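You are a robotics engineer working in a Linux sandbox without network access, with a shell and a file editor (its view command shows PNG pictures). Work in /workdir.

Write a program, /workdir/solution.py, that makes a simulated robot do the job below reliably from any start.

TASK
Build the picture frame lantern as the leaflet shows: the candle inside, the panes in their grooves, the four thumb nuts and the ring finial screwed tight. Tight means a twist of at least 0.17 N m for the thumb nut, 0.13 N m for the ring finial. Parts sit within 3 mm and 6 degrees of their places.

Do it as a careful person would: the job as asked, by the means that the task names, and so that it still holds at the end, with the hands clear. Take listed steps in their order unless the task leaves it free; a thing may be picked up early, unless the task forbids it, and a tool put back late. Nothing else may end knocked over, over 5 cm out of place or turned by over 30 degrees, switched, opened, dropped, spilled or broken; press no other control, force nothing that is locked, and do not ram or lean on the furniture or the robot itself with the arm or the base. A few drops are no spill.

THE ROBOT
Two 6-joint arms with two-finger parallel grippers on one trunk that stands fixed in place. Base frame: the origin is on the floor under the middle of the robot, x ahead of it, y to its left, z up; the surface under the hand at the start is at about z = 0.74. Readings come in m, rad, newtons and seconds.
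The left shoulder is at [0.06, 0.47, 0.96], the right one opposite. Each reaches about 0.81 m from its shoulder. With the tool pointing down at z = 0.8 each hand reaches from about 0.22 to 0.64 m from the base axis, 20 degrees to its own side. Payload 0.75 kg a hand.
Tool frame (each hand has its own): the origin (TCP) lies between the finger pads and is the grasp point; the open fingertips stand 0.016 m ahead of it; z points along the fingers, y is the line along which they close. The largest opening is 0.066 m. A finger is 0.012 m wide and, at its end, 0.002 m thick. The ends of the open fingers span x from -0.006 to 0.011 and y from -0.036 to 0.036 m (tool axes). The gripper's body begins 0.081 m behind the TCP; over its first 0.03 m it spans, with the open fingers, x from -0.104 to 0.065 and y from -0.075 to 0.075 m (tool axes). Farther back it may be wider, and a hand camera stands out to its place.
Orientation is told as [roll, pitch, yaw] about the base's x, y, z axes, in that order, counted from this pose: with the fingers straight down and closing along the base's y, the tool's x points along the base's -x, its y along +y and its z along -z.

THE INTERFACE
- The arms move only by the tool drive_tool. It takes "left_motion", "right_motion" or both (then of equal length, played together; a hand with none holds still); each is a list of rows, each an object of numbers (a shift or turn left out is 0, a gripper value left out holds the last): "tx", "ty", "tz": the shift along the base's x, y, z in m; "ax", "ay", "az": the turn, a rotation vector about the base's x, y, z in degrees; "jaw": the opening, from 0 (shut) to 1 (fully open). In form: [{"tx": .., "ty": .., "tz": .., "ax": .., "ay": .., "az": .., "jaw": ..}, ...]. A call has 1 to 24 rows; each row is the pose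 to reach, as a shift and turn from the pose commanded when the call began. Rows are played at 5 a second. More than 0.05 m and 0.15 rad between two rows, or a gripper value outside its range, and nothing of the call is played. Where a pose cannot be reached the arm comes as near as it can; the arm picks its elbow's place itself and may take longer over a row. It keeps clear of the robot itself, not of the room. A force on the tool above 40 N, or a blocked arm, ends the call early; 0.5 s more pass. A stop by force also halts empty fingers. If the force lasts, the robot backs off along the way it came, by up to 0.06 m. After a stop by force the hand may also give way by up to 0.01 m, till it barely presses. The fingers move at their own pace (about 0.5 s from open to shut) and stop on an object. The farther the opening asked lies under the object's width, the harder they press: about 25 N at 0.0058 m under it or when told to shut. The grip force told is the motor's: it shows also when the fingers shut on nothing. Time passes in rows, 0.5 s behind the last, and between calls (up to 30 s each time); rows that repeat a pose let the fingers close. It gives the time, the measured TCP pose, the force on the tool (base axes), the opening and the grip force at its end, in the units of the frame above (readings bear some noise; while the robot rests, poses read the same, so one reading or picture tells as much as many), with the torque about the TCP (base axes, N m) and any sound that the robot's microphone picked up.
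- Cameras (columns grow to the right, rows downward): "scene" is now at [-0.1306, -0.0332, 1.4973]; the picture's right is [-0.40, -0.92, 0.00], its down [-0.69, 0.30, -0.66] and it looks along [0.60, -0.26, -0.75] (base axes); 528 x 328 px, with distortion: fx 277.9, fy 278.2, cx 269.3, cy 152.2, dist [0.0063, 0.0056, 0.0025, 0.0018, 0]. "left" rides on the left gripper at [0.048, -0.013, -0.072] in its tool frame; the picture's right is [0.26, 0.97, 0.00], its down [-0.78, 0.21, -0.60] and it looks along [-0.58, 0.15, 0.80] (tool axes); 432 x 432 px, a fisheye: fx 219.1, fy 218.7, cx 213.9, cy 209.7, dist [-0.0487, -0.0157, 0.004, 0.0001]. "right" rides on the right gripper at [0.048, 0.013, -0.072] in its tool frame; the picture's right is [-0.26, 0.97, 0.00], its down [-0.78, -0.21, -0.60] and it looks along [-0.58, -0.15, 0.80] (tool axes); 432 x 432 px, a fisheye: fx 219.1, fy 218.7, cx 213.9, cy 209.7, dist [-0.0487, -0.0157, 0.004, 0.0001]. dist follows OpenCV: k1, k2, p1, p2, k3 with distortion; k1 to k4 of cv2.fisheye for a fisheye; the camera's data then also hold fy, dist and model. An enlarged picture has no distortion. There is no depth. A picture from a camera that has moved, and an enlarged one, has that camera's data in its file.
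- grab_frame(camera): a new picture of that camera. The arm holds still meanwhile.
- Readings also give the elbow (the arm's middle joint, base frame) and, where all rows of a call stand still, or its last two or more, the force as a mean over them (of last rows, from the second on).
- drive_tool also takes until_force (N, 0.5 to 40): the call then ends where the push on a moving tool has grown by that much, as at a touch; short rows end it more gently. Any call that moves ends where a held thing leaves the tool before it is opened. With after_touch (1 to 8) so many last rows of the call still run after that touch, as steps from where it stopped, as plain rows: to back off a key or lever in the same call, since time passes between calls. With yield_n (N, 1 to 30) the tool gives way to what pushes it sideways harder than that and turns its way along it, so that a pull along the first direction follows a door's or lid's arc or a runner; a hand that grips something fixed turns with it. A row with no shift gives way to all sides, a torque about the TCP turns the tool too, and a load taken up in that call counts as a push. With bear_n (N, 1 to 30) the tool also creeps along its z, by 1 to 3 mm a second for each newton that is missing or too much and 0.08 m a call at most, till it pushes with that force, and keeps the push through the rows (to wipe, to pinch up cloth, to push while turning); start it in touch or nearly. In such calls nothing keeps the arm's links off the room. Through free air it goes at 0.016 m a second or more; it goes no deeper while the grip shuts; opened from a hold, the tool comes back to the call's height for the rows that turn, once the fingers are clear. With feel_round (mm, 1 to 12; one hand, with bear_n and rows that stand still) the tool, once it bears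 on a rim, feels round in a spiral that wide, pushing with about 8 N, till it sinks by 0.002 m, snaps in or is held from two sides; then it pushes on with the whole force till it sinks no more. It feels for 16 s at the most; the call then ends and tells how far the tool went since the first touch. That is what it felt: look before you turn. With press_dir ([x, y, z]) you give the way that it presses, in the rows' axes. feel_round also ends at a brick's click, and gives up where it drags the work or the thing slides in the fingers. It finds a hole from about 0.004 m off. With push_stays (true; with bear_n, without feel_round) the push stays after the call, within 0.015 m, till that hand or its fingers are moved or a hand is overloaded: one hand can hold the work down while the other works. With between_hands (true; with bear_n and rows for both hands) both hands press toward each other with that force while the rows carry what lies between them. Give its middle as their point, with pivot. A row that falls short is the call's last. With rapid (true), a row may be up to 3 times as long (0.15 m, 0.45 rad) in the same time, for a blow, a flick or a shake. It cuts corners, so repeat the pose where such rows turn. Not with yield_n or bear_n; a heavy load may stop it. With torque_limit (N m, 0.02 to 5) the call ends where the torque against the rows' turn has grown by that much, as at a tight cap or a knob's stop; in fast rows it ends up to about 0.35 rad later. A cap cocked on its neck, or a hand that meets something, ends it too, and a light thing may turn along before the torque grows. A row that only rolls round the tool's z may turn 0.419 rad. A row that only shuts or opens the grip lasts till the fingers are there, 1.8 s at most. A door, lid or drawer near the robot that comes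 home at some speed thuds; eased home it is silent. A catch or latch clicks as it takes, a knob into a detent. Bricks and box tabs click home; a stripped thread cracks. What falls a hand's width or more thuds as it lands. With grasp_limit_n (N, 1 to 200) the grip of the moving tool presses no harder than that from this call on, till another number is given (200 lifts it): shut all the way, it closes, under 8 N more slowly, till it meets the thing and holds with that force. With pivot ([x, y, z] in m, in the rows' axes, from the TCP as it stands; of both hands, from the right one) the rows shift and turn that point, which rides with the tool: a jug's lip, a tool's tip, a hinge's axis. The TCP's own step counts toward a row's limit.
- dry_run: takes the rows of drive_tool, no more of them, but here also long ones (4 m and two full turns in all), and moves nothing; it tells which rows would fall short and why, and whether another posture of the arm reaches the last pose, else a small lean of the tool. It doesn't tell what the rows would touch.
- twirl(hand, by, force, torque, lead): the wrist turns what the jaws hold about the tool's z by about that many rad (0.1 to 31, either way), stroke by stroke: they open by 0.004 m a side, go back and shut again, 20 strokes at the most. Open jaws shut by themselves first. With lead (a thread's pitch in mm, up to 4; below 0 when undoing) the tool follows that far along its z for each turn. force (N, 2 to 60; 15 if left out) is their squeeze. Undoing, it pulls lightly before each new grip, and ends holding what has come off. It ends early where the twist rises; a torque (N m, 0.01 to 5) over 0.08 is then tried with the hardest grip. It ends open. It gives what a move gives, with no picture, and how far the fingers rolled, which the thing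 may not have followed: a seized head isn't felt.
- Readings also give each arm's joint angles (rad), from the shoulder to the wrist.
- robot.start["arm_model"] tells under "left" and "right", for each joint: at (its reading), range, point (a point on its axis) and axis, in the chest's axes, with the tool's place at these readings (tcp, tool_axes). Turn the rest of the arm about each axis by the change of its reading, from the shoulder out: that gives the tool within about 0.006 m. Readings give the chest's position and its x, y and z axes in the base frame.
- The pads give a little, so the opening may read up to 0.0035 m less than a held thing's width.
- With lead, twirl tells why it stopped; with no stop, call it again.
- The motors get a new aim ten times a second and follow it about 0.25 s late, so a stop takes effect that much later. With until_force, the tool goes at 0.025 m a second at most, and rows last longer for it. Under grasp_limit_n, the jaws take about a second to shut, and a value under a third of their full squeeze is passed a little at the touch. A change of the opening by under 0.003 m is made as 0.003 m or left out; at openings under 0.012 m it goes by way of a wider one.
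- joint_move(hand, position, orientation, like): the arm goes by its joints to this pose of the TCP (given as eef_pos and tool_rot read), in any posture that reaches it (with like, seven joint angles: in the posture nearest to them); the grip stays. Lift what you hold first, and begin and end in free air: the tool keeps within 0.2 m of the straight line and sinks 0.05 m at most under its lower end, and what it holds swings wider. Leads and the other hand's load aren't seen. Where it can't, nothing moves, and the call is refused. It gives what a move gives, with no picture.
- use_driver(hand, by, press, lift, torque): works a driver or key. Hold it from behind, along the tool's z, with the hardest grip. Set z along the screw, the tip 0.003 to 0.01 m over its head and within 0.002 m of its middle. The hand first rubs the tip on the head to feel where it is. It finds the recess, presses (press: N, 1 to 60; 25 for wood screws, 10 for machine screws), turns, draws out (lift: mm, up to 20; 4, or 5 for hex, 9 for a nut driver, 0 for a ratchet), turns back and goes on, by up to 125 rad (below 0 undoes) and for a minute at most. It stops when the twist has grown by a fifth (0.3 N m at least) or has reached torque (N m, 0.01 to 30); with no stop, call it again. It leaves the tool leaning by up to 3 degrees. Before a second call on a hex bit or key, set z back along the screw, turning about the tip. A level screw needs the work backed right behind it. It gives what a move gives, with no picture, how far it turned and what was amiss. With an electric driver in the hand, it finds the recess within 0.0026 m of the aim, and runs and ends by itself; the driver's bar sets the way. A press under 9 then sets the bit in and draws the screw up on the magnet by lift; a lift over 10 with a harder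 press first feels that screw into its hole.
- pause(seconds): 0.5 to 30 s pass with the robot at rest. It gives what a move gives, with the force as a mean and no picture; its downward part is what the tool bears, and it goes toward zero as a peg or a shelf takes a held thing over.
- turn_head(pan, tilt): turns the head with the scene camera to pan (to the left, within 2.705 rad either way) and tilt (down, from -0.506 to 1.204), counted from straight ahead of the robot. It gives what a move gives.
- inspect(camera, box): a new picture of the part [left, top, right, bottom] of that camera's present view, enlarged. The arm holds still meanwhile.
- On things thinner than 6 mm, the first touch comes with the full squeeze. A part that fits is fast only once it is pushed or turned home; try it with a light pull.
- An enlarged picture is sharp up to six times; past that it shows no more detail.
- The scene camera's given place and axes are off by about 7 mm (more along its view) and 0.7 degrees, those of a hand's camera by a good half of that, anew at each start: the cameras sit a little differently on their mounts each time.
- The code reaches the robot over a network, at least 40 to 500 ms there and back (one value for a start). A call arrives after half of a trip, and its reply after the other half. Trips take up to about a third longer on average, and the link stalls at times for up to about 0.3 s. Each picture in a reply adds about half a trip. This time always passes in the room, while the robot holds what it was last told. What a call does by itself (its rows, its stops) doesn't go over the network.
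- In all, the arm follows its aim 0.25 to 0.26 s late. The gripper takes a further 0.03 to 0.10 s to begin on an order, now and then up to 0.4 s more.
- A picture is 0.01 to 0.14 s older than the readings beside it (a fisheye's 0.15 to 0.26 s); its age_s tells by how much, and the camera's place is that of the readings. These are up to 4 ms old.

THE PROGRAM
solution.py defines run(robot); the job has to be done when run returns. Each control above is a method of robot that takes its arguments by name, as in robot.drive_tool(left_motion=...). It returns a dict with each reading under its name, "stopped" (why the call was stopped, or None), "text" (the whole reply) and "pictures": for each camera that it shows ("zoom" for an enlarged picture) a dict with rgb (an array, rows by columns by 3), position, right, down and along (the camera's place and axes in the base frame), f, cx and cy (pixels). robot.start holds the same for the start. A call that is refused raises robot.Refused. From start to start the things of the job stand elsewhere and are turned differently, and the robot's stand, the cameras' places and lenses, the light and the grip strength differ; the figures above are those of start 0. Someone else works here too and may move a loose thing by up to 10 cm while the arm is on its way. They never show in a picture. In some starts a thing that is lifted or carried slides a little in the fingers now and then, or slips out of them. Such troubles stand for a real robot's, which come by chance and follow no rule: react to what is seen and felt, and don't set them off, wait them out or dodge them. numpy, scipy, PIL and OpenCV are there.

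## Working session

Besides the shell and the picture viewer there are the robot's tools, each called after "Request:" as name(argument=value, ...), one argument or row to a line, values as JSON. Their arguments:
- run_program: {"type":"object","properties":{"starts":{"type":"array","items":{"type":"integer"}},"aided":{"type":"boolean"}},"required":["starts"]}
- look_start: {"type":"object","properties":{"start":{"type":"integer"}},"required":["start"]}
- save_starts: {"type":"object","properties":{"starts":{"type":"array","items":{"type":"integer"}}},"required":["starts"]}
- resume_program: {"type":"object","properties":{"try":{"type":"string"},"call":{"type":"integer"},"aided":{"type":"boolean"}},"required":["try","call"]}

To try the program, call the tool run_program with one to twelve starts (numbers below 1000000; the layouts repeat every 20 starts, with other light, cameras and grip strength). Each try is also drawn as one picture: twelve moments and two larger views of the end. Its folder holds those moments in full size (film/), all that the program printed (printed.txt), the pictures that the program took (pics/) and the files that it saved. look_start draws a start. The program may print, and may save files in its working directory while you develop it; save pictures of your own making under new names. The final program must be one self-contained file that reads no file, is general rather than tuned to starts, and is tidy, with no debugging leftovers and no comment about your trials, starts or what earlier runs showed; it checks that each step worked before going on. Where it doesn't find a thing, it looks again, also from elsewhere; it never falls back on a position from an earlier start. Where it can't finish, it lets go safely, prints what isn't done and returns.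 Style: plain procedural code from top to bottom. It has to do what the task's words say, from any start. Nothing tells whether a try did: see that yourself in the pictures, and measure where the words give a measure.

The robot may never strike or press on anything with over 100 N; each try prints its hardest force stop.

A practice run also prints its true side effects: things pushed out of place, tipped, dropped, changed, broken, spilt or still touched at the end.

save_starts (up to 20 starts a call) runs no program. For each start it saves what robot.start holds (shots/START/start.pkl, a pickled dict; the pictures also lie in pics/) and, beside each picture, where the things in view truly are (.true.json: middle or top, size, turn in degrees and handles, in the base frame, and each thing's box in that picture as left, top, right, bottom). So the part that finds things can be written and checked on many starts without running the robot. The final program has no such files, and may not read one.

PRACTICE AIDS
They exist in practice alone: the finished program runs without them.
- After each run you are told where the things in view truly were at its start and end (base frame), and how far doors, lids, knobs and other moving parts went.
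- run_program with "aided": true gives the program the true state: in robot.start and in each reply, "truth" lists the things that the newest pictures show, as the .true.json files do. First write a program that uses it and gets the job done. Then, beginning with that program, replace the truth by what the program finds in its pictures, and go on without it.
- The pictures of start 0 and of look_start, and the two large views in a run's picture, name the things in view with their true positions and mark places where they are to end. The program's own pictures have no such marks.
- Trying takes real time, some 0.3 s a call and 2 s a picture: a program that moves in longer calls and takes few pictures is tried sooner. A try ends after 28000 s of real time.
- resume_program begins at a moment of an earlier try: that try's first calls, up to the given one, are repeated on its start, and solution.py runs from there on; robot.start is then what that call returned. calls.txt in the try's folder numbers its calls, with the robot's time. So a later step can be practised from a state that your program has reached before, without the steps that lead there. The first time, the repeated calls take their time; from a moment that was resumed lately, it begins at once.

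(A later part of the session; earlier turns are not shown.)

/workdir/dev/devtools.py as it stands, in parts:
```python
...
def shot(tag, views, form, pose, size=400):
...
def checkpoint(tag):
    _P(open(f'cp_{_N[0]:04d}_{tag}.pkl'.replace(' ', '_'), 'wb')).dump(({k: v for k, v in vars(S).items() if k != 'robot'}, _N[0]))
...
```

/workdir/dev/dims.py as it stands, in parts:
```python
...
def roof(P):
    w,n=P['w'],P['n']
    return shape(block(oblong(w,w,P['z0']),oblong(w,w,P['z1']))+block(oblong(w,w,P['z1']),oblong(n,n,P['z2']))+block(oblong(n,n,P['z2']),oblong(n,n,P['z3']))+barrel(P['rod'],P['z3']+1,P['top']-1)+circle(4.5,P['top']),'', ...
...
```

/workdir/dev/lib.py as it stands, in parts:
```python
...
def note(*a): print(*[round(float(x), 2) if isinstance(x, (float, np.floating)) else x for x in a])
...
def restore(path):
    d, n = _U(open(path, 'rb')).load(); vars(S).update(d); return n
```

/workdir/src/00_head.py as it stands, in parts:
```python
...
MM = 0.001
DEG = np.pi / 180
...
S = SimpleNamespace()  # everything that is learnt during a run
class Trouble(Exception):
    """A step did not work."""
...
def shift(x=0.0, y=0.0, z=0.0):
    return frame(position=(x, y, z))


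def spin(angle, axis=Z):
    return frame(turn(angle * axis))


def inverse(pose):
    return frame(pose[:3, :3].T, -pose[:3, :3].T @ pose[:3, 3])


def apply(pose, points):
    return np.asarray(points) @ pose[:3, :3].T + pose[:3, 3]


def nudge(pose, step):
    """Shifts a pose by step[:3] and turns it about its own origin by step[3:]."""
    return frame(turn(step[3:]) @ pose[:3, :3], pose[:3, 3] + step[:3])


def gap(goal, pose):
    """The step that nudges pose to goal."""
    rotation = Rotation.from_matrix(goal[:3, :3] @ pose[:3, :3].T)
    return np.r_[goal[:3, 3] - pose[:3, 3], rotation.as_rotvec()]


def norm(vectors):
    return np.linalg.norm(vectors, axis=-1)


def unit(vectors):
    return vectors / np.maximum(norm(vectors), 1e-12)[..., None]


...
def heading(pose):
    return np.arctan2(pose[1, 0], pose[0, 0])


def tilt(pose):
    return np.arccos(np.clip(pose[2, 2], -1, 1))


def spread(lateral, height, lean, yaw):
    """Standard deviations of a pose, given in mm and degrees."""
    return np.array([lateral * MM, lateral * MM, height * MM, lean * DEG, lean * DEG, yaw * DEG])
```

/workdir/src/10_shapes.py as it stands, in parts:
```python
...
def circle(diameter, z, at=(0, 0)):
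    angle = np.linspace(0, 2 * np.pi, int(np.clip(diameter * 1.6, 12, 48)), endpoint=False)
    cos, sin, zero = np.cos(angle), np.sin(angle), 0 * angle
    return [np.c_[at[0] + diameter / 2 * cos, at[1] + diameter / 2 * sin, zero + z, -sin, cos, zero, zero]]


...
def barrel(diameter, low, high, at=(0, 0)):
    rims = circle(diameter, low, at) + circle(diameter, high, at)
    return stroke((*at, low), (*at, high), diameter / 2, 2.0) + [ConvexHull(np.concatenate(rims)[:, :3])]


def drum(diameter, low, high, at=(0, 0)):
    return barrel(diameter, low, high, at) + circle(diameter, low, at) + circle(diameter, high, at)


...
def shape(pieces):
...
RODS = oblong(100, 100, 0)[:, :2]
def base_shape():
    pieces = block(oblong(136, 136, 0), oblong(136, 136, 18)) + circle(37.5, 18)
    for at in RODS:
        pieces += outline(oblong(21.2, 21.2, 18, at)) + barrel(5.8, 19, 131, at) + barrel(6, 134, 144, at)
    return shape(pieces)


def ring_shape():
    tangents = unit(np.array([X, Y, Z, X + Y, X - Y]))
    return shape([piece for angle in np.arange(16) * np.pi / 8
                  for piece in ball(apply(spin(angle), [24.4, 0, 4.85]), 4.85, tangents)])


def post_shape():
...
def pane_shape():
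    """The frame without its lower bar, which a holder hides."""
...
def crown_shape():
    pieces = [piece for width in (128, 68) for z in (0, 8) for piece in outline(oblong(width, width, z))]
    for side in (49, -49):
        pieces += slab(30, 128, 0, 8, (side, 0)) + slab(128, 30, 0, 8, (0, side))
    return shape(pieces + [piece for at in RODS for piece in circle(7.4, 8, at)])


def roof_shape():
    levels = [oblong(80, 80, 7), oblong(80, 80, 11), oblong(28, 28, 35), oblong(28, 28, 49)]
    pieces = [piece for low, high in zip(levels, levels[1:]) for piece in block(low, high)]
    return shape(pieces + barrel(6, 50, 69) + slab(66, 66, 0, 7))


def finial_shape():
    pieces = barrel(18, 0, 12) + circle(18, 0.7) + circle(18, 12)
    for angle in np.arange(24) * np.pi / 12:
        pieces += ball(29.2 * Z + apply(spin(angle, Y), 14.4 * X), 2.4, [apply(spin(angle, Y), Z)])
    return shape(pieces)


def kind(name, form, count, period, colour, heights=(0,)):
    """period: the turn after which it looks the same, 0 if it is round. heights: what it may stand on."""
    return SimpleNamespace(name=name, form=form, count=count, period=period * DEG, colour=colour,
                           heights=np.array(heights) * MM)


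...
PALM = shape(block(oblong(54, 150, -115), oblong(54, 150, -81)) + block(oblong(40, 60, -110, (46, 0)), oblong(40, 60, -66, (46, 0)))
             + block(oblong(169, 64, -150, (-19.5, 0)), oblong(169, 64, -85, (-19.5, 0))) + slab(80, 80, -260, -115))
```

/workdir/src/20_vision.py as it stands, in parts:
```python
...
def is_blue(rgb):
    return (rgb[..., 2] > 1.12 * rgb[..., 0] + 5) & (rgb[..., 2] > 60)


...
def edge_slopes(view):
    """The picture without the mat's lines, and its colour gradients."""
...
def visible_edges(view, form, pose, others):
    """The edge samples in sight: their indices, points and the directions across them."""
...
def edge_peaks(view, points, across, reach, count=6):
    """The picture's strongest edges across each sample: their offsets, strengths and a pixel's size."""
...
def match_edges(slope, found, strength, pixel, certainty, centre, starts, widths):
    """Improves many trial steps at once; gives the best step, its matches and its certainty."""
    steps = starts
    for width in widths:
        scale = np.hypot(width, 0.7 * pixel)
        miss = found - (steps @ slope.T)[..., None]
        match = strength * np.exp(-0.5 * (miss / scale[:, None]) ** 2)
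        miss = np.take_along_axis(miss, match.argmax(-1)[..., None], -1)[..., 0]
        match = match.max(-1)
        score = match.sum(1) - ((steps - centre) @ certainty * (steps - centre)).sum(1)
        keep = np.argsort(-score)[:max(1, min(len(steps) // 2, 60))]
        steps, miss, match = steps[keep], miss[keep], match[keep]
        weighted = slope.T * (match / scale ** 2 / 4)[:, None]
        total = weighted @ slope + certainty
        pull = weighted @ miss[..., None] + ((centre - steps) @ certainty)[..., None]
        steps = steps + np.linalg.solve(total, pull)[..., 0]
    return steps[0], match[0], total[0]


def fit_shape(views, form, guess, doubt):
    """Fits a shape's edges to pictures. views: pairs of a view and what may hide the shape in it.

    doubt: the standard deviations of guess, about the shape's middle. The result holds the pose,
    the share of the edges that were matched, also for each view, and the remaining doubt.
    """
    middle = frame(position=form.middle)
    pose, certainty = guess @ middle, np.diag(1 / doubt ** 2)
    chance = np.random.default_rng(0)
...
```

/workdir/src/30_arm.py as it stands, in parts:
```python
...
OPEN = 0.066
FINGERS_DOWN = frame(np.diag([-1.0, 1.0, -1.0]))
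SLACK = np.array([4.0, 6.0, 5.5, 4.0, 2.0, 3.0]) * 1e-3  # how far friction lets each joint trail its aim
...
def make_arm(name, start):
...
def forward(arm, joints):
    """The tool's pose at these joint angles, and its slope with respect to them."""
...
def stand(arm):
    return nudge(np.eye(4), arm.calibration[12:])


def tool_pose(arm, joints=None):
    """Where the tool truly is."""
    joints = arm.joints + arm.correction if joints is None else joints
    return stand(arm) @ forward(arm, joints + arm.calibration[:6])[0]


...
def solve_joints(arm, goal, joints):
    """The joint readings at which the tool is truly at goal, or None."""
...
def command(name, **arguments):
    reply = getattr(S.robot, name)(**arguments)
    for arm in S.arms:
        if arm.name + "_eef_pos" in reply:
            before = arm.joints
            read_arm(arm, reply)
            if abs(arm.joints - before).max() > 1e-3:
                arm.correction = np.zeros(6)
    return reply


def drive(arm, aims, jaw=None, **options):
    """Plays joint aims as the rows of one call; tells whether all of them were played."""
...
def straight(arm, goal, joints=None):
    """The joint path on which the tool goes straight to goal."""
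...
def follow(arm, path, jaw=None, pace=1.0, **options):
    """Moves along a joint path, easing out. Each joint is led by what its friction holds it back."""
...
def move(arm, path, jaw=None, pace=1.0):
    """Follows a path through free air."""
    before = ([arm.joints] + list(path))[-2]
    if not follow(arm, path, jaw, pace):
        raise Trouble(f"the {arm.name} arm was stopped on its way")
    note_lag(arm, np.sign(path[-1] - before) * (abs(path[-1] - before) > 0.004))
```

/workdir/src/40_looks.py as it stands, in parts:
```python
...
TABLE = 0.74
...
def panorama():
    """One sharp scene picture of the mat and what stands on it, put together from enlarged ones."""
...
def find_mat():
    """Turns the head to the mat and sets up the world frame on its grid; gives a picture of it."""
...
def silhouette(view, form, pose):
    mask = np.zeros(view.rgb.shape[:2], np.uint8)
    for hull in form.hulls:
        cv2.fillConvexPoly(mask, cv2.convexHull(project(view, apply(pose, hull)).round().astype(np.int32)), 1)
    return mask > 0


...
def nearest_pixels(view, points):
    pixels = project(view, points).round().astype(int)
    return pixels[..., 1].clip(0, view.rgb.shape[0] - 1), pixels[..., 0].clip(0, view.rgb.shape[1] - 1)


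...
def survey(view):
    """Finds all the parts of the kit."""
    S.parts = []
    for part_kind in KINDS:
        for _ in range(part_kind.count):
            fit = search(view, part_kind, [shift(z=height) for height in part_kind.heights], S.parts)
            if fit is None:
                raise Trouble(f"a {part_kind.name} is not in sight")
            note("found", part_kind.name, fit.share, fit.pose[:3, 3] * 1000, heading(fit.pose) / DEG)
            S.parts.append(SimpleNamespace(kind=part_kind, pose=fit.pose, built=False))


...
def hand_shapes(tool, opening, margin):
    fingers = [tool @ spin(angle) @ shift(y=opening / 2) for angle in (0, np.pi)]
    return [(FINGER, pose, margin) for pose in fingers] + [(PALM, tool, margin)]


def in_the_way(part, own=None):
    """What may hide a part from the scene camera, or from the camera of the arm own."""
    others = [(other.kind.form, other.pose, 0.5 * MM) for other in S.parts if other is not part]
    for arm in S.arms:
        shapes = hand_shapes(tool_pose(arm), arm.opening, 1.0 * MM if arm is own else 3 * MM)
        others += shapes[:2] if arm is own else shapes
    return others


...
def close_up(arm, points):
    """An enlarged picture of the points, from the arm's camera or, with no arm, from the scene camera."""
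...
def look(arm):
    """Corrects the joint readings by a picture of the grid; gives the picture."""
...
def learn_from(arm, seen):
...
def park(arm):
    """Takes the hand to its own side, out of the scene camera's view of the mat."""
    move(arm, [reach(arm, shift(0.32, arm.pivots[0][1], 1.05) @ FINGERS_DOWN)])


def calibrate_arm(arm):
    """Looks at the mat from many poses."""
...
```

```bash
cd /workdir; python3 - <<'E'
s=open('src/10_shapes.py').read()
old=s[s.index('def kind('):s.index('KINDS = ')]
s=s.replace(old,'''def kind(name, form, count, period, colour, width=0, hold=(0, 0, 0), heights=(0,)):
    """period: the turn after which it looks the same, 0 if it is round. It is held at hold, across its y,
    where it is width wide. heights: how high the things are that it may stand on."""
    return SimpleNamespace(name=name, form=form, count=count, period=period * DEG, colour=colour, width=width * MM,
                           hold=np.array(hold) * MM, heights=np.array(heights) * MM)


BASE = kind("base", base_shape(), 1, 90, "pale")
CROWN = kind("crown plate", crown_shape(), 1, 90, "pale", 30, (0, 49, 6.5), (12, 0))
ROOF = kind("roof", roof_shape(), 1, 90, "dark", 28, (0, 0, 42))
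POST = kind("post", post_shape(), 4, 90, "dark", 20, (0, 0, 62))
PANE = kind("pane", pane_shape(), 4, 180, "brass", 3, (0, 0, 100))
RING = kind("beaded ring", ring_shape(), 1, 22.5, "pale", 57, (0, 0, 6.5), (10, 0))
CANDLE = kind("candle", shape(drum(28, 0, 59)), 1, 0, "pale", 28, (0, 0, 40))
HOOD = kind("hood", shape(drum(46, 0, 8) + circle(9.4, 12)), 1, 0, "pale", 46, (0, 0, 6.5))
CUP = kind("candle cup", shape(drum(36, 0, 26) + circle(31.5, 26)), 1, 0, "brass", 36, (0, 0, 14))
FINIAL = kind("ring finial", finial_shape(), 1, 180, "brass", 18, (0, 0, 7.5))
NUT = kind("thumb nut", shape(barrel(22, 0, 13) + circle(22, 0.7) + circle(22, 13)), 4, 0, "brass", 22, (0, 0, 7.5))
''')
s=s.replace("for angle in np.arange(16) * np.pi / 8","for angle in np.arange(0.5, 16) * np.pi / 8")
open('src/10_shapes.py','w').write(s)

s=open('src/20_vision.py').read()
old=s[s.index('def fit_shape('):]
s=s.replace(old,'''def fit_shape(views, form, guess, doubt, about=None):
    """Fits a shape's edges to pictures. views: pairs of a view and what may hide the shape in it.

    doubt: the standard deviations of guess, in the frame about or else at the shape's middle.
    The result holds the pose and the share of the edges that were matched, also for each view.
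    """
    about = shift(*apply(guess, form.middle)) if about is None else about
    axes, offset = np.kron(np.eye(2), about[:3, :3]), inverse(about) @ guess
    pose, certainty = about, axes @ np.diag(1 / doubt ** 2) @ axes.T
    chance = np.random.default_rng(0)
    lever = norm(apply(offset, form.corners)).max()
    wide = max(doubt[:3].max(), doubt[3:].max() * lever / 2, 0.5 * MM)
    for search, reach in ((True, 3 * wide), (wide > 2 * MM, 2.5 * MM), (False, 1.2 * MM)):
        parts, owner = [], []
        for number, (view, others) in enumerate(views):
            _, points, across = visible_edges(view, form, pose @ offset, others)
            if len(points):
                slope = np.c_[across, np.cross(points - pose[:3, 3], across)]
                parts.append((slope, *edge_peaks(view, points, across, reach)))
                owner += [number] * len(points)
        if len(owner) < 12:
            return SimpleNamespace(pose=guess, share=0.0, shares=np.zeros(len(views)))
        starts, widths = np.zeros((1, 6)), np.array([4, 3, 2, 1.5, 1, 1]) * 0.1 * MM
        if search:
            size = 1.0 if reach > 2.5 * MM else 0.8 * MM / wide
            starts = np.r_[starts, chance.normal(size=(500 if wide > MM else 100, 6)) * doubt * size @ axes.T]
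            widths = np.geomspace(max(0.4 * wide * size, 0.4 * MM), 0.2 * MM, 9)
        step, match = match_edges(*map(np.concatenate, zip(*parts)), certainty, gap(about, pose), starts, widths)
        pose = nudge(pose, step)
    shares = np.bincount(owner, match, len(views)) / np.bincount(owner, minlength=len(views)).clip(8)
    return SimpleNamespace(pose=pose @ offset, share=match.mean(), shares=shares)
''')
s=s.replace("gives the best step, its matches and its certainty.","gives the best step and how well each sample matches.").replace("return steps[0], match[0], total[0]","return steps[0], match[0]")
open('src/20_vision.py','w').write(s)

s=open('src/40_looks.py').read()
s=s.replace("pose=fit.pose, built=False))","pose=fit.pose, view=view, built=False))")
s=s.replace("for other in S.parts if other is not part]","for other in S.parts if other is not part]")
s=s.replace('''    for arm in S.arms:
        shapes = hand_shapes''','''    for arm in S.arms:
        shapes = hand_shapes''')
open('src/40_looks.py','w').write(s)

s=open('src/30_arm.py').read()
s=s.replace('''            if abs(arm.joints - before).max() > 1e-3:
                arm.correction = np.zeros(6)
''','''            arm.correction = np.where(abs(arm.joints - before) > 0.7e-3, 0, arm.correction)
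            if arm.held is not None:
                arm.held.pose = tool_pose(arm) @ inverse(arm.grip)
''')
open('src/30_arm.py','w').write(s)
E
cat > src/50_plan.py <<'E'


# ---------------------------------------------------------------- planning

BITE = 11 * MM  # how far ahead of the TCP the fingertips hold a thing
SPARE = 16 * MM  # how much wider than a part the fingers open
STRETCH = 0.594  # the farthest that the wrist is taken from the shoulder


def inside(points, form, pose, margin):
    local = apply(inverse(pose), points)
    local = local[norm(local - form.middle) < form.radius + margin]
    return len(local) > 0 and any((local @ planes[:, :3].T + planes[:, 3] < margin).all(1).any()
                                  for planes in form.solids)


def collides(shapes, parts):
    """Whether shapes, each with its pose and margin, meet the table, what stands behind the mat, or parts."""
    for form, pose, margin in shapes:
        skin = apply(pose, form.skin)
        if skin[:, 2].min() < S.grid[2, 3] + margin or (skin[:, 0] - 0.15 * (skin[:, 2] - TABLE)).max() > S.mat[:, 0].max() + 0.02:
            return True
        for part in parts:
            other = part.kind.form
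            if norm(apply(pose, form.middle) - apply(part.pose, other.middle)) < form.radius + other.radius + margin:
                if inside(skin, other, part.pose, margin) or inside(apply(part.pose, other.skin), form, pose, margin):
                    return True
    return False


def lowest(form, pose):
    return apply(pose, form.corners)[:, 2].min()


def clear_height(held):
    return 0.02 + max(apply(part.pose, part.kind.form.corners)[:, 2].max() for part in S.parts if part is not held)


def column(arm, tool, rise):
    """Tool poses from tool upward. They bend toward the shoulder where the arm could not reach."""
    poses = []
    for height in np.linspace(0, max(rise, 0), int(max(rise, 0) / 0.015) + 2):
        pose = shift(z=height) @ tool
        wrist = apply(pose, -0.2 * Z) - apply(stand(arm), arm.pivots[1])
        excess = max(norm(wrist[:2]) - np.sqrt(STRETCH ** 2 - wrist[2] ** 2), 0)
        poses.append(shift(*-excess * unit(wrist[:2])) @ pose)
    return poses


def access(arm, part, pose, grip, upright):
    """The cost of putting a part at pose, or taking it from there, going straight for upright; inf if it can't be."""
    tool, form = pose @ grip, part.kind.form
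    if tilt(tool @ FINGERS_DOWN) > 52 * DEG or abs(tool[2, 1]) > 0.3:
        return np.inf
    wrists = np.array([apply(shift(z=height) @ tool, -0.2 * Z) for height in (0, upright)])
    stretch = norm(wrists - apply(stand(arm), arm.pivots[1])).max()
    joints = reach(arm, tool) if stretch < STRETCH else None
    if joints is None or abs(joints[5]) > 2.7 or joints[4] < 0.35:
        return np.inf
    others = [other for other in S.parts if other is not part]
    for step in column(arm, tool, max(clear_height(part) - lowest(form, pose), upright)):
        shapes = hand_shapes(step, min(part.kind.width + SPARE, OPEN), 0.4 * MM)[:2] + [(PALM, step, 6 * MM)]
        if norm(step[:2, 3] - tool[:2, 3]) > MM:
            shapes.append((form, step @ inverse(grip), 8 * MM))
        if collides(shapes, others):
            return np.inf
    return tilt(tool @ FINGERS_DOWN) / (10 * DEG) + 0.3 * abs(heading(tool @ FINGERS_DOWN)) + max(stretch - 0.575, 0) / 0.02


def turns(part_kind):
    return [spin(angle) for angle in np.arange(0, 2 * np.pi - 1e-6, part_kind.period or 15 * DEG)]


def plan(arm, part, source, target, entry, leans):
    """The best way to take a part from source to target: its cost, the grip and the turned target; or None."""
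    best, hold = None, shift(*part.kind.hold)
    flips = [spin(0), spin(np.pi)] if part.kind.hold[1] else [spin(0)]
    for lean in [side * angle * DEG for angle in leans for side in ((1, -1) if angle else (1,))]:
        if best is not None and best[0] < 2 * abs(lean) / (10 * DEG):
            break
        for flip in flips:
            grip = hold @ flip @ spin(lean, Y) @ shift(z=BITE) @ FINGERS_DOWN
            takes = [access(arm, part, source @ twist, grip, 0.03) for twist in turns(part.kind)]
            if min(takes) < np.inf:
                puts = [access(arm, part, target @ twist, grip, entry + 0.012) for twist in turns(part.kind)]
                if min(takes) + min(puts) < (np.inf if best is None else best[0]):
                    best = (min(takes) + min(puts), grip, source @ turns(part.kind)[np.argmin(takes)],
                            target @ turns(part.kind)[np.argmin(puts)])
    return best and SimpleNamespace(cost=best[0], grip=best[1], source=best[2], target=best[3])


def free_spots(view, part):
    """Places on the mat with room for a part."""
    form, step = part.kind.form, 4 * MM
    x, y = np.meshgrid(*(np.arange(S.mat[:, axis].min() - 0.01, S.mat[:, axis].max() + 0.01, step) for axis in (0, 1)))
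    points = np.stack([x, y, np.full(x.shape, S.grid[2, 3])], -1)
    edge_slopes(view)
    bare = is_blue(view.plain)
    if part.pose[2, 3] < S.grid[2, 3] + 2 * MM:
        bare |= ndimage.binary_dilation(silhouette(view, form, part.pose), iterations=3)
    bare = ndimage.binary_closing(bare, iterations=2)[nearest_pixels(view, points)]
    room = ndimage.distance_transform_cdt(bare) * step
    return points[::4, ::4][room[::4, ::4] > abs(form.corners[:, :2]).max() + 0.012]
E
cat > src/60_hand.py <<'E'


# ---------------------------------------------------------------- moving a hand

HOVER = 3 * MM  # the gap at which a part is lined up over its place


def way_up(arm, tool):
    """The tool poses from tool up to where the hand and what it holds pass over everything."""
    low = apply(tool, 0.016 * Z)[2]
    if arm.held is not None:
        low = min(low, lowest(arm.held.kind.form, tool @ inverse(arm.grip)))
    return column(arm, tool, clear_height(arm.held) - low)


def joint_path(arm, poses, joints):
    path = []
    for pose in poses:
        joints = solve_joints(arm, pose, joints)
        if joints is None:
            raise Trouble("a pose is out of reach")
        path.append(joints)
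    return path


def rise(arm):
    poses = way_up(arm, tool_pose(arm))
    if poses[-1][2, 3] - poses[0][2, 3] > 4 * MM:
        move(arm, joint_path(arm, poses[1:], arm.joints))


def travel(arm, goal, jaw=None):
    """Goes up, over everything, and down to goal."""
    rise(arm)
    joints = reach(arm, goal)
    if joints is None:
        raise Trouble("a pose is out of reach")
    move(arm, joint_path(arm, way_up(arm, goal), joints)[::-1], jaw)


def withdraw(arm):
    rise(arm)
    park(arm)


def tip_slope(arm, tip):
    """How a point in the tool's frame moves, and how the tool turns, with the joints."""
    pose, slope = forward(arm, arm.joints + arm.calibration[:6])
    slope[:3] += np.cross(slope[3:].T, pose[:3, :3] @ tip).T
    return np.kron(np.eye(2), stand(arm)[:3, :3]) @ slope


def inch(arm, step, watch):
    """Moves some joints by a small step, against their friction, and lets the others rest."""
    ways, before = np.sign(step), arm.joints + arm.correction
    push = np.where(ways == 0, arm.aim, before + step + np.where(ways > 0, arm.lag[1], arm.lag[0]))
    if not drive(arm, [push] * 3 + [push - 0.5 * ways * SLACK]):
        raise Trouble(f"the {arm.name} arm was stopped on its way")
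    if watch:
        look(arm)
    after = arm.joints + arm.correction
    stuck = (after - before) * ways < 0.3 * abs(step)
    for joint in np.flatnonzero(ways):
        arm.lag[int(ways[joint] > 0), joint] = push[joint] - after[joint] + stuck[joint] * ways[joint] * 0.7e-3
    note("inch", step * 1000, (after - before) * 1000)


def settle(arm, goal, tip, within, level=0.8 * MM):
    """Creeps on until a point in the tool's frame lies where it does at goal. The wrist moves in jumps,
    so it is only set roughly, and the three large joints do the rest. Tells whether it got there."""
    watch = False
    for attempt in range(18):
        slope, miss = tip_slope(arm, tip), gap(goal @ shift(*tip), tool_pose(arm) @ shift(*tip))
        step = np.linalg.solve(slope, miss)
        step[3:] *= abs(step[3:]) > np.array([8, 8, 5]) * 1e-3 * (1 + attempt / 6)
        aside = norm(miss[:2] - slope[:2, 1] / slope[2, 1] * miss[2])
        if aside < max(within, 0 if watch else 1.2 * MM) and abs(miss[2]) < level and not step[3:].any():
            if watch or within > MM:
                note("settled", attempt, miss * 1000)
                return True
            watch = True
            look(arm)
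            continue
        step[:3] = np.linalg.solve(slope[:3, :3], miss[:3] - slope[:3, 3:] @ step[3:])
        step[:3] *= abs(step[:3]) * norm(slope[:3, :3].T) > [0.5 * within, 0.6 * level, 0.5 * within]
        watch = watch or (attempt > 2 and within < MM)
        inch(arm, 0.85 * step, watch)
    note("NOT settled", miss * 1000)
    return False


def set_jaw(arm, opening, **options):
    drive(arm, [arm.aim] * 3, opening, **options)


def unload(arm):
    """Lets the arm stop pushing on what it touches."""
    drive(arm, [arm.joints + arm.lag.mean(0)])


# ---------------------------------------------------------------- measuring parts

def sights(arm, part, scene=True):
    """Close pictures of a part, from the arm's camera and the scene camera, with what hides it."""
    points = apply(part.pose, part.kind.form.corners)
    points = np.r_[points + 5 * MM, points - 5 * MM]
    views = [(close_up(arm, points), in_the_way(part, arm))]
    return views + [(close_up(None, points), in_the_way(part))] if scene else views


def refit(part, views, doubt, about=None):
    doubt = doubt * [1, 1, 1, 1, 1, 1 if part.kind.period else 1e-3]
    fit = fit_shape(views, part.kind.form, part.pose, doubt, about)
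    note("fit", part.kind.name, fit.shares, gap(fit.pose, part.pose) * 1000)
    shot(part.kind.name, views, part.kind.form, fit.pose)
    return fit


def check_hold(arm):
    """Makes sure that the hand still holds its part."""
    if not -4.5 * MM < arm.opening - arm.held.kind.width < 2.5 * MM:
        name, arm.held = arm.held.kind.name, None
        raise Trouble(f"the {name} is not in the hand")


def measure_grip(arm):
    """Measures how the part sits in the hand, as it may have slid; gives how far it had."""
    check_hold(arm)
    look(arm)
    part, tool = arm.held, tool_pose(arm)
    part.pose = tool @ inverse(arm.grip)
    views, pads = sights(arm, part), tool @ shift(z=BITE)
    fit = refit(part, views, np.r_[0.4 * MM, 0.2 * MM, 0.3 * MM, np.array([0.4, 0.8, 0.4]) * DEG], pads)
    slid = refit(part, views, np.r_[2.5 * MM, 0.4 * MM, 3.5 * MM, np.array([1, 4, 1]) * DEG], pads)
    if slid.share > fit.share + 0.04:
        fit = slid
    if fit.shares[0] < 0.25:
        raise Trouble(f"the {part.kind.name} sits askew in the hand")
    moved = norm(gap(fit.pose, part.pose)[:3])
    part.pose, arm.grip = fit.pose, inverse(fit.pose) @ tool
    return moved


# ---------------------------------------------------------------- taking and putting

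def pick(arm, part, way):
    part.pose = way.source
    opening = min(part.kind.width + SPARE, OPEN)
    above = apply(part.pose, part.kind.form.corners)[:, 2].max() - apply(part.pose, part.kind.hold)[2] + 0.02
    travel(arm, column(arm, part.pose @ way.grip, above)[-1], opening)
    view = look(arm)
    if view.seen is not None:
        learn_from(arm, view.seen)
        view = look(arm)
    views = sights(arm, part, False) + [(part.view, [])]
    fit = refit(part, views, spread(4, 5, 1, 3) if len(part.kind.heights) > 1 else spread(2, 0.3, 0.6, 3))
    if fit.shares[0] < 0.35:
        raise Trouble(f"the {part.kind.name} is not where it was")
    part.pose = fit.pose
    goal, pads = part.pose @ way.grip, BITE * Z
    settle(arm, column(arm, goal, above)[-1], pads, 1.5 * MM, 3 * MM)
    move(arm, joint_path(arm, column(arm, shift(z=2 * MM) @ goal, above - 2 * MM)[-2::-1], arm.joints), pace=0.5)
    settle(arm, goal, pads, 0.5 * MM, 0.7 * MM)
    set_jaw(arm, 0)
    arm.held, arm.grip = part, inverse(part.pose) @ tool_pose(arm)
    note("closed", part.kind.name, arm.opening * 1000, arm.squeeze)
    check_hold(arm)
    standing = part.pose
    look(arm)
    part.pose = standing
    part.pose = refit(part, sights(arm, part, False), spread(1, 0.15, 0.6, 2)).pose
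    arm.grip = inverse(part.pose) @ tool_pose(arm)
    note("grip", gap(inverse(arm.grip), inverse(way.grip)) * 1000)
    rise(arm)
    check_hold(arm)


def dip(arm, depth):
    """Lowers the held part by the shoulder alone, which keeps it lined up."""
    step = np.zeros(6)
    step[1] = -depth / tip_slope(arm, inverse(arm.grip)[:3, 3])[2, 1]
    aim = arm.aim.copy()
    aim[1] = arm.joints[1] + arm.correction[1] + arm.lag[int(step[1] > 0), 1]
    drive(arm, [aim + step * share for share in (0.2, 0.4, 0.6, 0.8, 1, 1)])


def height_over(arm, target):
    return (tool_pose(arm) @ inverse(arm.grip))[2, 3] - target[2, 3]


def lower(arm, target, press):
    """Lowers the held part into its place and presses on it; tells whether it got there."""
    while True:
        height = height_over(arm, target)
        goal = height - 0.02 if height > 0.025 else -press
        follow(arm, straight(arm, shift(z=goal) @ target @ arm.grip), pace=0.3)
        note("lower", goal * 1000, gap(tool_pose(arm) @ inverse(arm.grip), target) * 1000, arm.force)
        check_hold(arm)
        if goal < 0:
            return height_over(arm, target) < 1.5 * MM
        if height_over(arm, target) > goal + 0.01:
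            return False


def let_go(arm):
    unload(arm)
    part, arm.held = arm.held, None
    set_jaw(arm, min(part.kind.width + SPARE, OPEN))


def line_up(arm, target, entry, within):
    """Brings the held part to just over the mouth of its place."""
    tip = inverse(arm.grip)[:3, 3]
    way = tip_slope(arm, tip)[:3, 1]
    settle(arm, shift(*(entry * Z + way / way[2] * HOVER)) @ target @ arm.grip, tip, within)
E
cat > src/70_job.py <<'E'


# ---------------------------------------------------------------- the job

def place(part_kind, x, y, z, entry, within, yaw=0, on=BASE):
    """A part's place on the base or the roof. It starts to enter at the height entry, and has to be lined up within."""
    return SimpleNamespace(kind=part_kind, on=on, pose=shift(x * MM, y * MM, z * MM) @ spin(yaw * DEG),
                           entry=(entry - z) * MM, within=within * MM)


LEAFLET = [
    place(CUP, 0, 0, 14, 18, 0.35),
    place(RING, 0, 0, 18, 40, 0.6),
    place(CANDLE, 0, 0, 16, 40, 0.6),
    *[place(POST, x, y, 14, 145, 0.25) for x, y in RODS[[2, 1, 3, 0]]],
    *[place(PANE, x, y, 18, 130, 0.25, 90 if x else 0) for x, y in ((50, 0), (0, 50), (0, -50), (-50, 0))],
    place(CROWN, 0, 0, 130, 145, 0.3),
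    *[place(NUT, x, y, 138, 145, 0.3) for x, y in RODS[[2, 1, 3, 0]]],
    place(ROOF, 0, 0, 131, 138, 0.5),
    place(HOOD, 0, 0, 49, 70, 0.3, on=ROOF),
    place(FINIAL, 0, 0, 61, 70, 0.3, on=ROOF),
]


def the(part_kind):
    return next(part for part in S.parts if part.kind is part_kind)


def bring_near(part, target, entry):
    """Stands a part on a free spot of the mat from where the building arm can put it in its place."""
    for arm in S.arms:
        withdraw(arm)
    view = panorama()
    spots = free_spots(view, part)
    shoulders = [arm.pivots[1] for arm in S.arms if arm is S.builder or norm(arm.pivots[1] - part.pose[:3, 3]) < norm(S.builder.pivots[1] - part.pose[:3, 3])]
    spots = sorted(spots, key=lambda spot: norm(spot - np.array(shoulders)).max())
    for spot in spots[:60:3]:
        stand_in = shift(*spot) @ spin(heading(S.grid))
        if plan(S.builder, part, stand_in, target, entry, (0, 10, 20)) is None:
            continue
        for arm in sorted(S.arms, key=lambda arm: norm(arm.pivots[1] - part.pose[:3, 3])):
            way = plan(arm, part, part.pose, stand_in, 0.01, (0, 10, 20, 30, 40, 50))
            if way is not None:
                note("relay", arm.name, spot, way.cost)
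                pick(arm, part, way)
                put_down(arm, way.target)
                withdraw(arm)
                part.view = close_up(None, apply(part.pose, part.kind.form.corners * 1.5))
                return
    raise Trouble(f"the {part.kind.name} cannot be reached")


def put_down(arm, target):
    part = arm.held
    travel(arm, shift(z=0.015) @ target @ arm.grip)
    measure_grip(arm)
    settle(arm, shift(z=6 * MM) @ target @ arm.grip, inverse(arm.grip)[:3, 3], 2 * MM, 2 * MM)
    lower(arm, target, 2 * MM)
    let_go(arm)
    part.pose = shift(*part.pose[:2, 3], target[2, 3]) @ spin(heading(part.pose))


def measure_seat(arm, step):
    """Measures the base or the roof anew."""
    seat = the(step.on)
    views = [(look(arm), in_the_way(seat, arm))] + sights(arm, seat)
    fit = refit(seat, views, spread(0.4, 0.05, 0.02, 0.3) if step.on is BASE else spread(0.6, 0.3, 0.3, 0.6))
    if fit.share < 0.35:
        raise Trouble(f"the {seat.kind.name} is not where it was")
    seat.pose = fit.pose


def insert(arm, step, twist):
    """Lines the held part up and lowers it into its place."""
    part, chance = arm.held, np.random.default_rng(0)
    for attempt in range(8):
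        measure_grip(arm)
        measure_seat(arm, step)
        target = the(step.on).pose @ step.pose @ twist
        aside = shift(*chance.normal(size=2) * min(max(attempt - 1, 0), 3) * 0.2 * MM)
        line_up(arm, aside @ target, step.entry, step.within)
        dip(arm, HOVER + 7 * MM)
        note("dip", step.entry * 1000, gap(tool_pose(arm) @ inverse(arm.grip), target) * 1000, arm.force)
        if step.kind in (NUT, FINIAL):
            return target
        if height_over(arm, target) < step.entry - 2.5 * MM and lower(arm, target, 4 * MM):
            return target
        move(arm, straight(arm, shift(z=step.entry + 6 * MM) @ target @ arm.grip), pace=0.5)
    raise Trouble(f"the {part.kind.name} does not go in")


def install(step):
    arm = S.builder
    part = min((part for part in S.parts if part.kind is step.kind and not part.built),
               key=lambda part: norm(part.pose[:3, 3] - the(BASE).pose[:3, 3]))
    target = the(step.on).pose @ step.pose
    way = plan(arm, part, part.pose, target, step.entry, (0, 10, 20))
    if way is None:
        bring_near(part, target, step.entry)
        way = plan(arm, part, part.pose, target, step.entry, (0, 10, 20, 30))
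    note("PLAN", part.kind.name, way.cost, heading(way.source @ way.grip @ FINGERS_DOWN) / DEG, heading(way.target @ way.grip @ FINGERS_DOWN) / DEG, tilt(way.grip @ FINGERS_DOWN) / DEG)
    pick(arm, part, way)
    travel(arm, shift(z=step.entry + 0.01) @ way.target @ arm.grip)
    checkpoint("hover")
    target = insert(arm, step, inverse(target) @ way.target)
    if step.kind in (NUT, FINIAL):
        checkpoint("screw")
        screw(arm, step, target)
    let_go(arm)
    look(arm)
    fit = refit(part, sights(arm, part), spread(1, 2, 1.5, 2))
    note("PLACED", part.kind.name, gap(fit.pose, target) * 1000)
    part.pose, part.built = fit.pose, True
    rise(arm)
E
cat > dev/e4.py <<'E'
def run(robot):
    S.robot=robot
    cfg=eval(open('/workdir/dev/cfg.txt').read())
    if cfg.get('from'): restore(cfg['from'])
    else:
        S.misprint=np.zeros((2,200))
        S.arms=[make_arm(n,robot.start) for n in('left','right')]
        for arm in S.arms: park(arm)
        survey(find_mat())
        for arm in S.arms: calibrate_arm(arm); park(arm)
    S.builder=S.arms[1]; S.done=getattr(S,'done',0)
    for p in S.parts:
        if not hasattr(p,'view'): p.view=panorama() if p is S.parts[0] else S.parts[0].view
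    try:
        while S.done<cfg['until']:
            checkpoint(f'step{S.done}'); install(LEAFLET[S.done]); S.done+=1
        checkpoint(f'step{S.done}')
    except Trouble as e: print('TROUBLE',e); note('TROUBLE',e)
    print(round(time.time()-_T0),_N)
E
cat > /tmp/t.py <<'E'
import sys; sys.path.insert(0,'/workdir/dev')
from lib import *
restore(glob.glob('/workdir/runs/014_start1/cp_*')[0]); L,R=S.arms; S.builder=R
the(RING).pose=the(RING).pose@spin(np.pi/16)
for step in LEAFLET:
    part=min((p for p in S.parts if p.kind is step.kind and not p.built),key=lambda p:norm(p.pose[:3,3]-the(BASE).pose[:3,3]))
    target=the(step.on).pose@step.pose; t=time.time()
    w=plan(R,part,part.pose,target,step.entry,(0,10,20))
    f=lambda w: None if w is None else np.array([w.cost,heading(w.source@w.grip@FINGERS_DOWN)/DEG,heading(w.target@w.grip@FINGERS_DOWN)/DEG,tilt(w.grip@FINGERS_DOWN)/DEG])
    print(part.kind.name,f(w),round(time.time()-t,1))
    if w is None:
        for spot in ((0.27,0.06),(0.3,0.11),(0.28,0),(0.3,-0.19)):
            st=shift(*spot,S.grid[2,3]); print('   ',spot,f(plan(R,part,st,target,step.entry,(0,10,20))),f(plan(L,part,part.pose,st,0.01,(0,10,20,30))))
    part.pose=target; part.built=True
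E
python3 /tmp/t.py
```

```text
candle cup None 0.2
    (0.27, 0.06) [0.01 0.   0.33 0.  ] [0.04 0.04 0.   0.  ]
    (0.3, 0.11) None [0.04 0.04 0.   0.  ]
    (0.28, 0) [0.01 0.   0.33 0.  ] [0.04 0.04 0.   0.  ]
    (0.3, -0.19) [ 0.17 30.    0.33  0.  ] None
beaded ring [  0.21 -11.01   0.33   0.  ] 0.2
candle None 0.0
    (0.27, 0.06) [0.01 0.   0.33 0.  ] [ 0.03 -0.02  0.    0.  ]
    (0.3, 0.11) None [ 0.03 -0.02  0.    0.  ]
    (0.28, 0) [0.01 0.   0.33 0.  ] [ 0.03 -0.02  0.    0.  ]
    (0.3, -0.19) [ 0.17 30.    0.33  0.  ] None
post [ 2.74 -0.04  0.33 10.  ] 0.1
post [ 0.05 -0.14  0.33  0.  ] 0.1
post [ 0.05 -0.54  0.33  0.  ] 0.1
post [ 0.06 -0.61  0.33  0.  ] 0.1
pane [ 2.45  0.33 90.31 10.  ] 0.0
pane [0.88 0.19 0.33 0.  ] 0.0
pane [0.08 0.06 0.33 0.  ] 0.0
pane [  0.56   0.09 -89.67   0.  ] 0.0
crown plate None 0.0
    (0.27, 0.06) [ 0.48 90.    0.33  0.  ] [0.01 0.32 0.   0.  ]
    (0.3, 0.11) [ 0.5  -0.    0.33  0.  ] [0.01 0.32 0.   0.  ]
    (0.28, 0) [ 0.48 90.    0.33  0.  ] [ 0.48  0.32 90.    0.  ]
    (0.3, -0.19) [ 0.01 -0.    0.33  0.  ] None
thumb nut [  2.06 -14.98   0.33  10.  ] 0.5
thumb nut [0.02 0.01 0.33 0.  ] 0.3
thumb nut [0.02 0.01 0.33 0.  ] 0.3
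thumb nut [ 2.02  0.01  0.33 10.  ] 0.4
roof None 0.0
    (0.27, 0.06) [0.01 0.   0.33 0.  ] [ 4.8  0.4  0.  20. ]
    (0.3, 0.11) [ 4.46 90.    0.33 20.  ] [ 4.8  0.4  0.  20. ]
    (0.28, 0) [0.01 0.   0.33 0.  ] [ 4.8  0.4  0.  20. ]
    (0.3, -0.19) [  0.95 180.     0.33   0.  ] None
hood [ 0.02 -0.    0.33  0.  ] 0.3
ring finial [  0.49 -89.6    0.33   0.  ] 0.0
```

```bash
cd /workdir; ls; ls dev src runs | head -100; wc -l src/*.py dev/*.py; cat dev/build.sh
```

```text
dev
pics
runs
shots
solution.py
src
start0
dev:
base0.py
base1.py
build.sh
cal1.py
devtools.py
dims.py
e1.py
e2.py
e3.py
e4.py
k1.py
lib.py
mock.py
mont.py
plot.py
prep6.py
v0.py
v1.py

runs:
002_start1
003_start0
004_start0
005_start0
005_start1
006_start2
007_start2
008_start2
008_start3
009_start2
009_start4
010_start0
010_start1
010_start2
010_start3
010_start4
010_start5
010_start6
010_start7
011_start3
012_start1
012_start17
012_start8
013_start1
014_start1

src:
00_head.py
10_shapes.py
20_vision.py
30_arm.py
40_looks.py
50_plan.py
60_hand.py
70_job.py
   89 src/00_head.py
  150 src/10_shapes.py
  241 src/20_vision.py
  189 src/30_arm.py
  308 src/40_looks.py
  103 src/50_plan.py
  215 src/60_hand.py
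  114 src/70_job.py
   41 dev/base0.py
    0 dev/base1.py
   36 dev/cal1.py
   39 dev/devtools.py
   80 dev/dims.py
   23 dev/e1.py
   41 dev/e2.py
    9 dev/e3.py
   19 dev/e4.py
   24 dev/k1.py
   39 dev/lib.py
   29 dev/mock.py
   12 dev/mont.py
   20 dev/plot.py
   26 dev/prep6.py
   16 dev/v0.py
   83 dev/v1.py
 1946 total
#!/bin/bash
# usage: build.sh [experiment file]
cd /workdir
cat src/*.py > solution.py
if [ -n "$1" ]; then cat dev/devtools.py "$1" >> solution.py; fi
python3 -c "import ast;ast.parse(open('/workdir/solution.py').read())"
```

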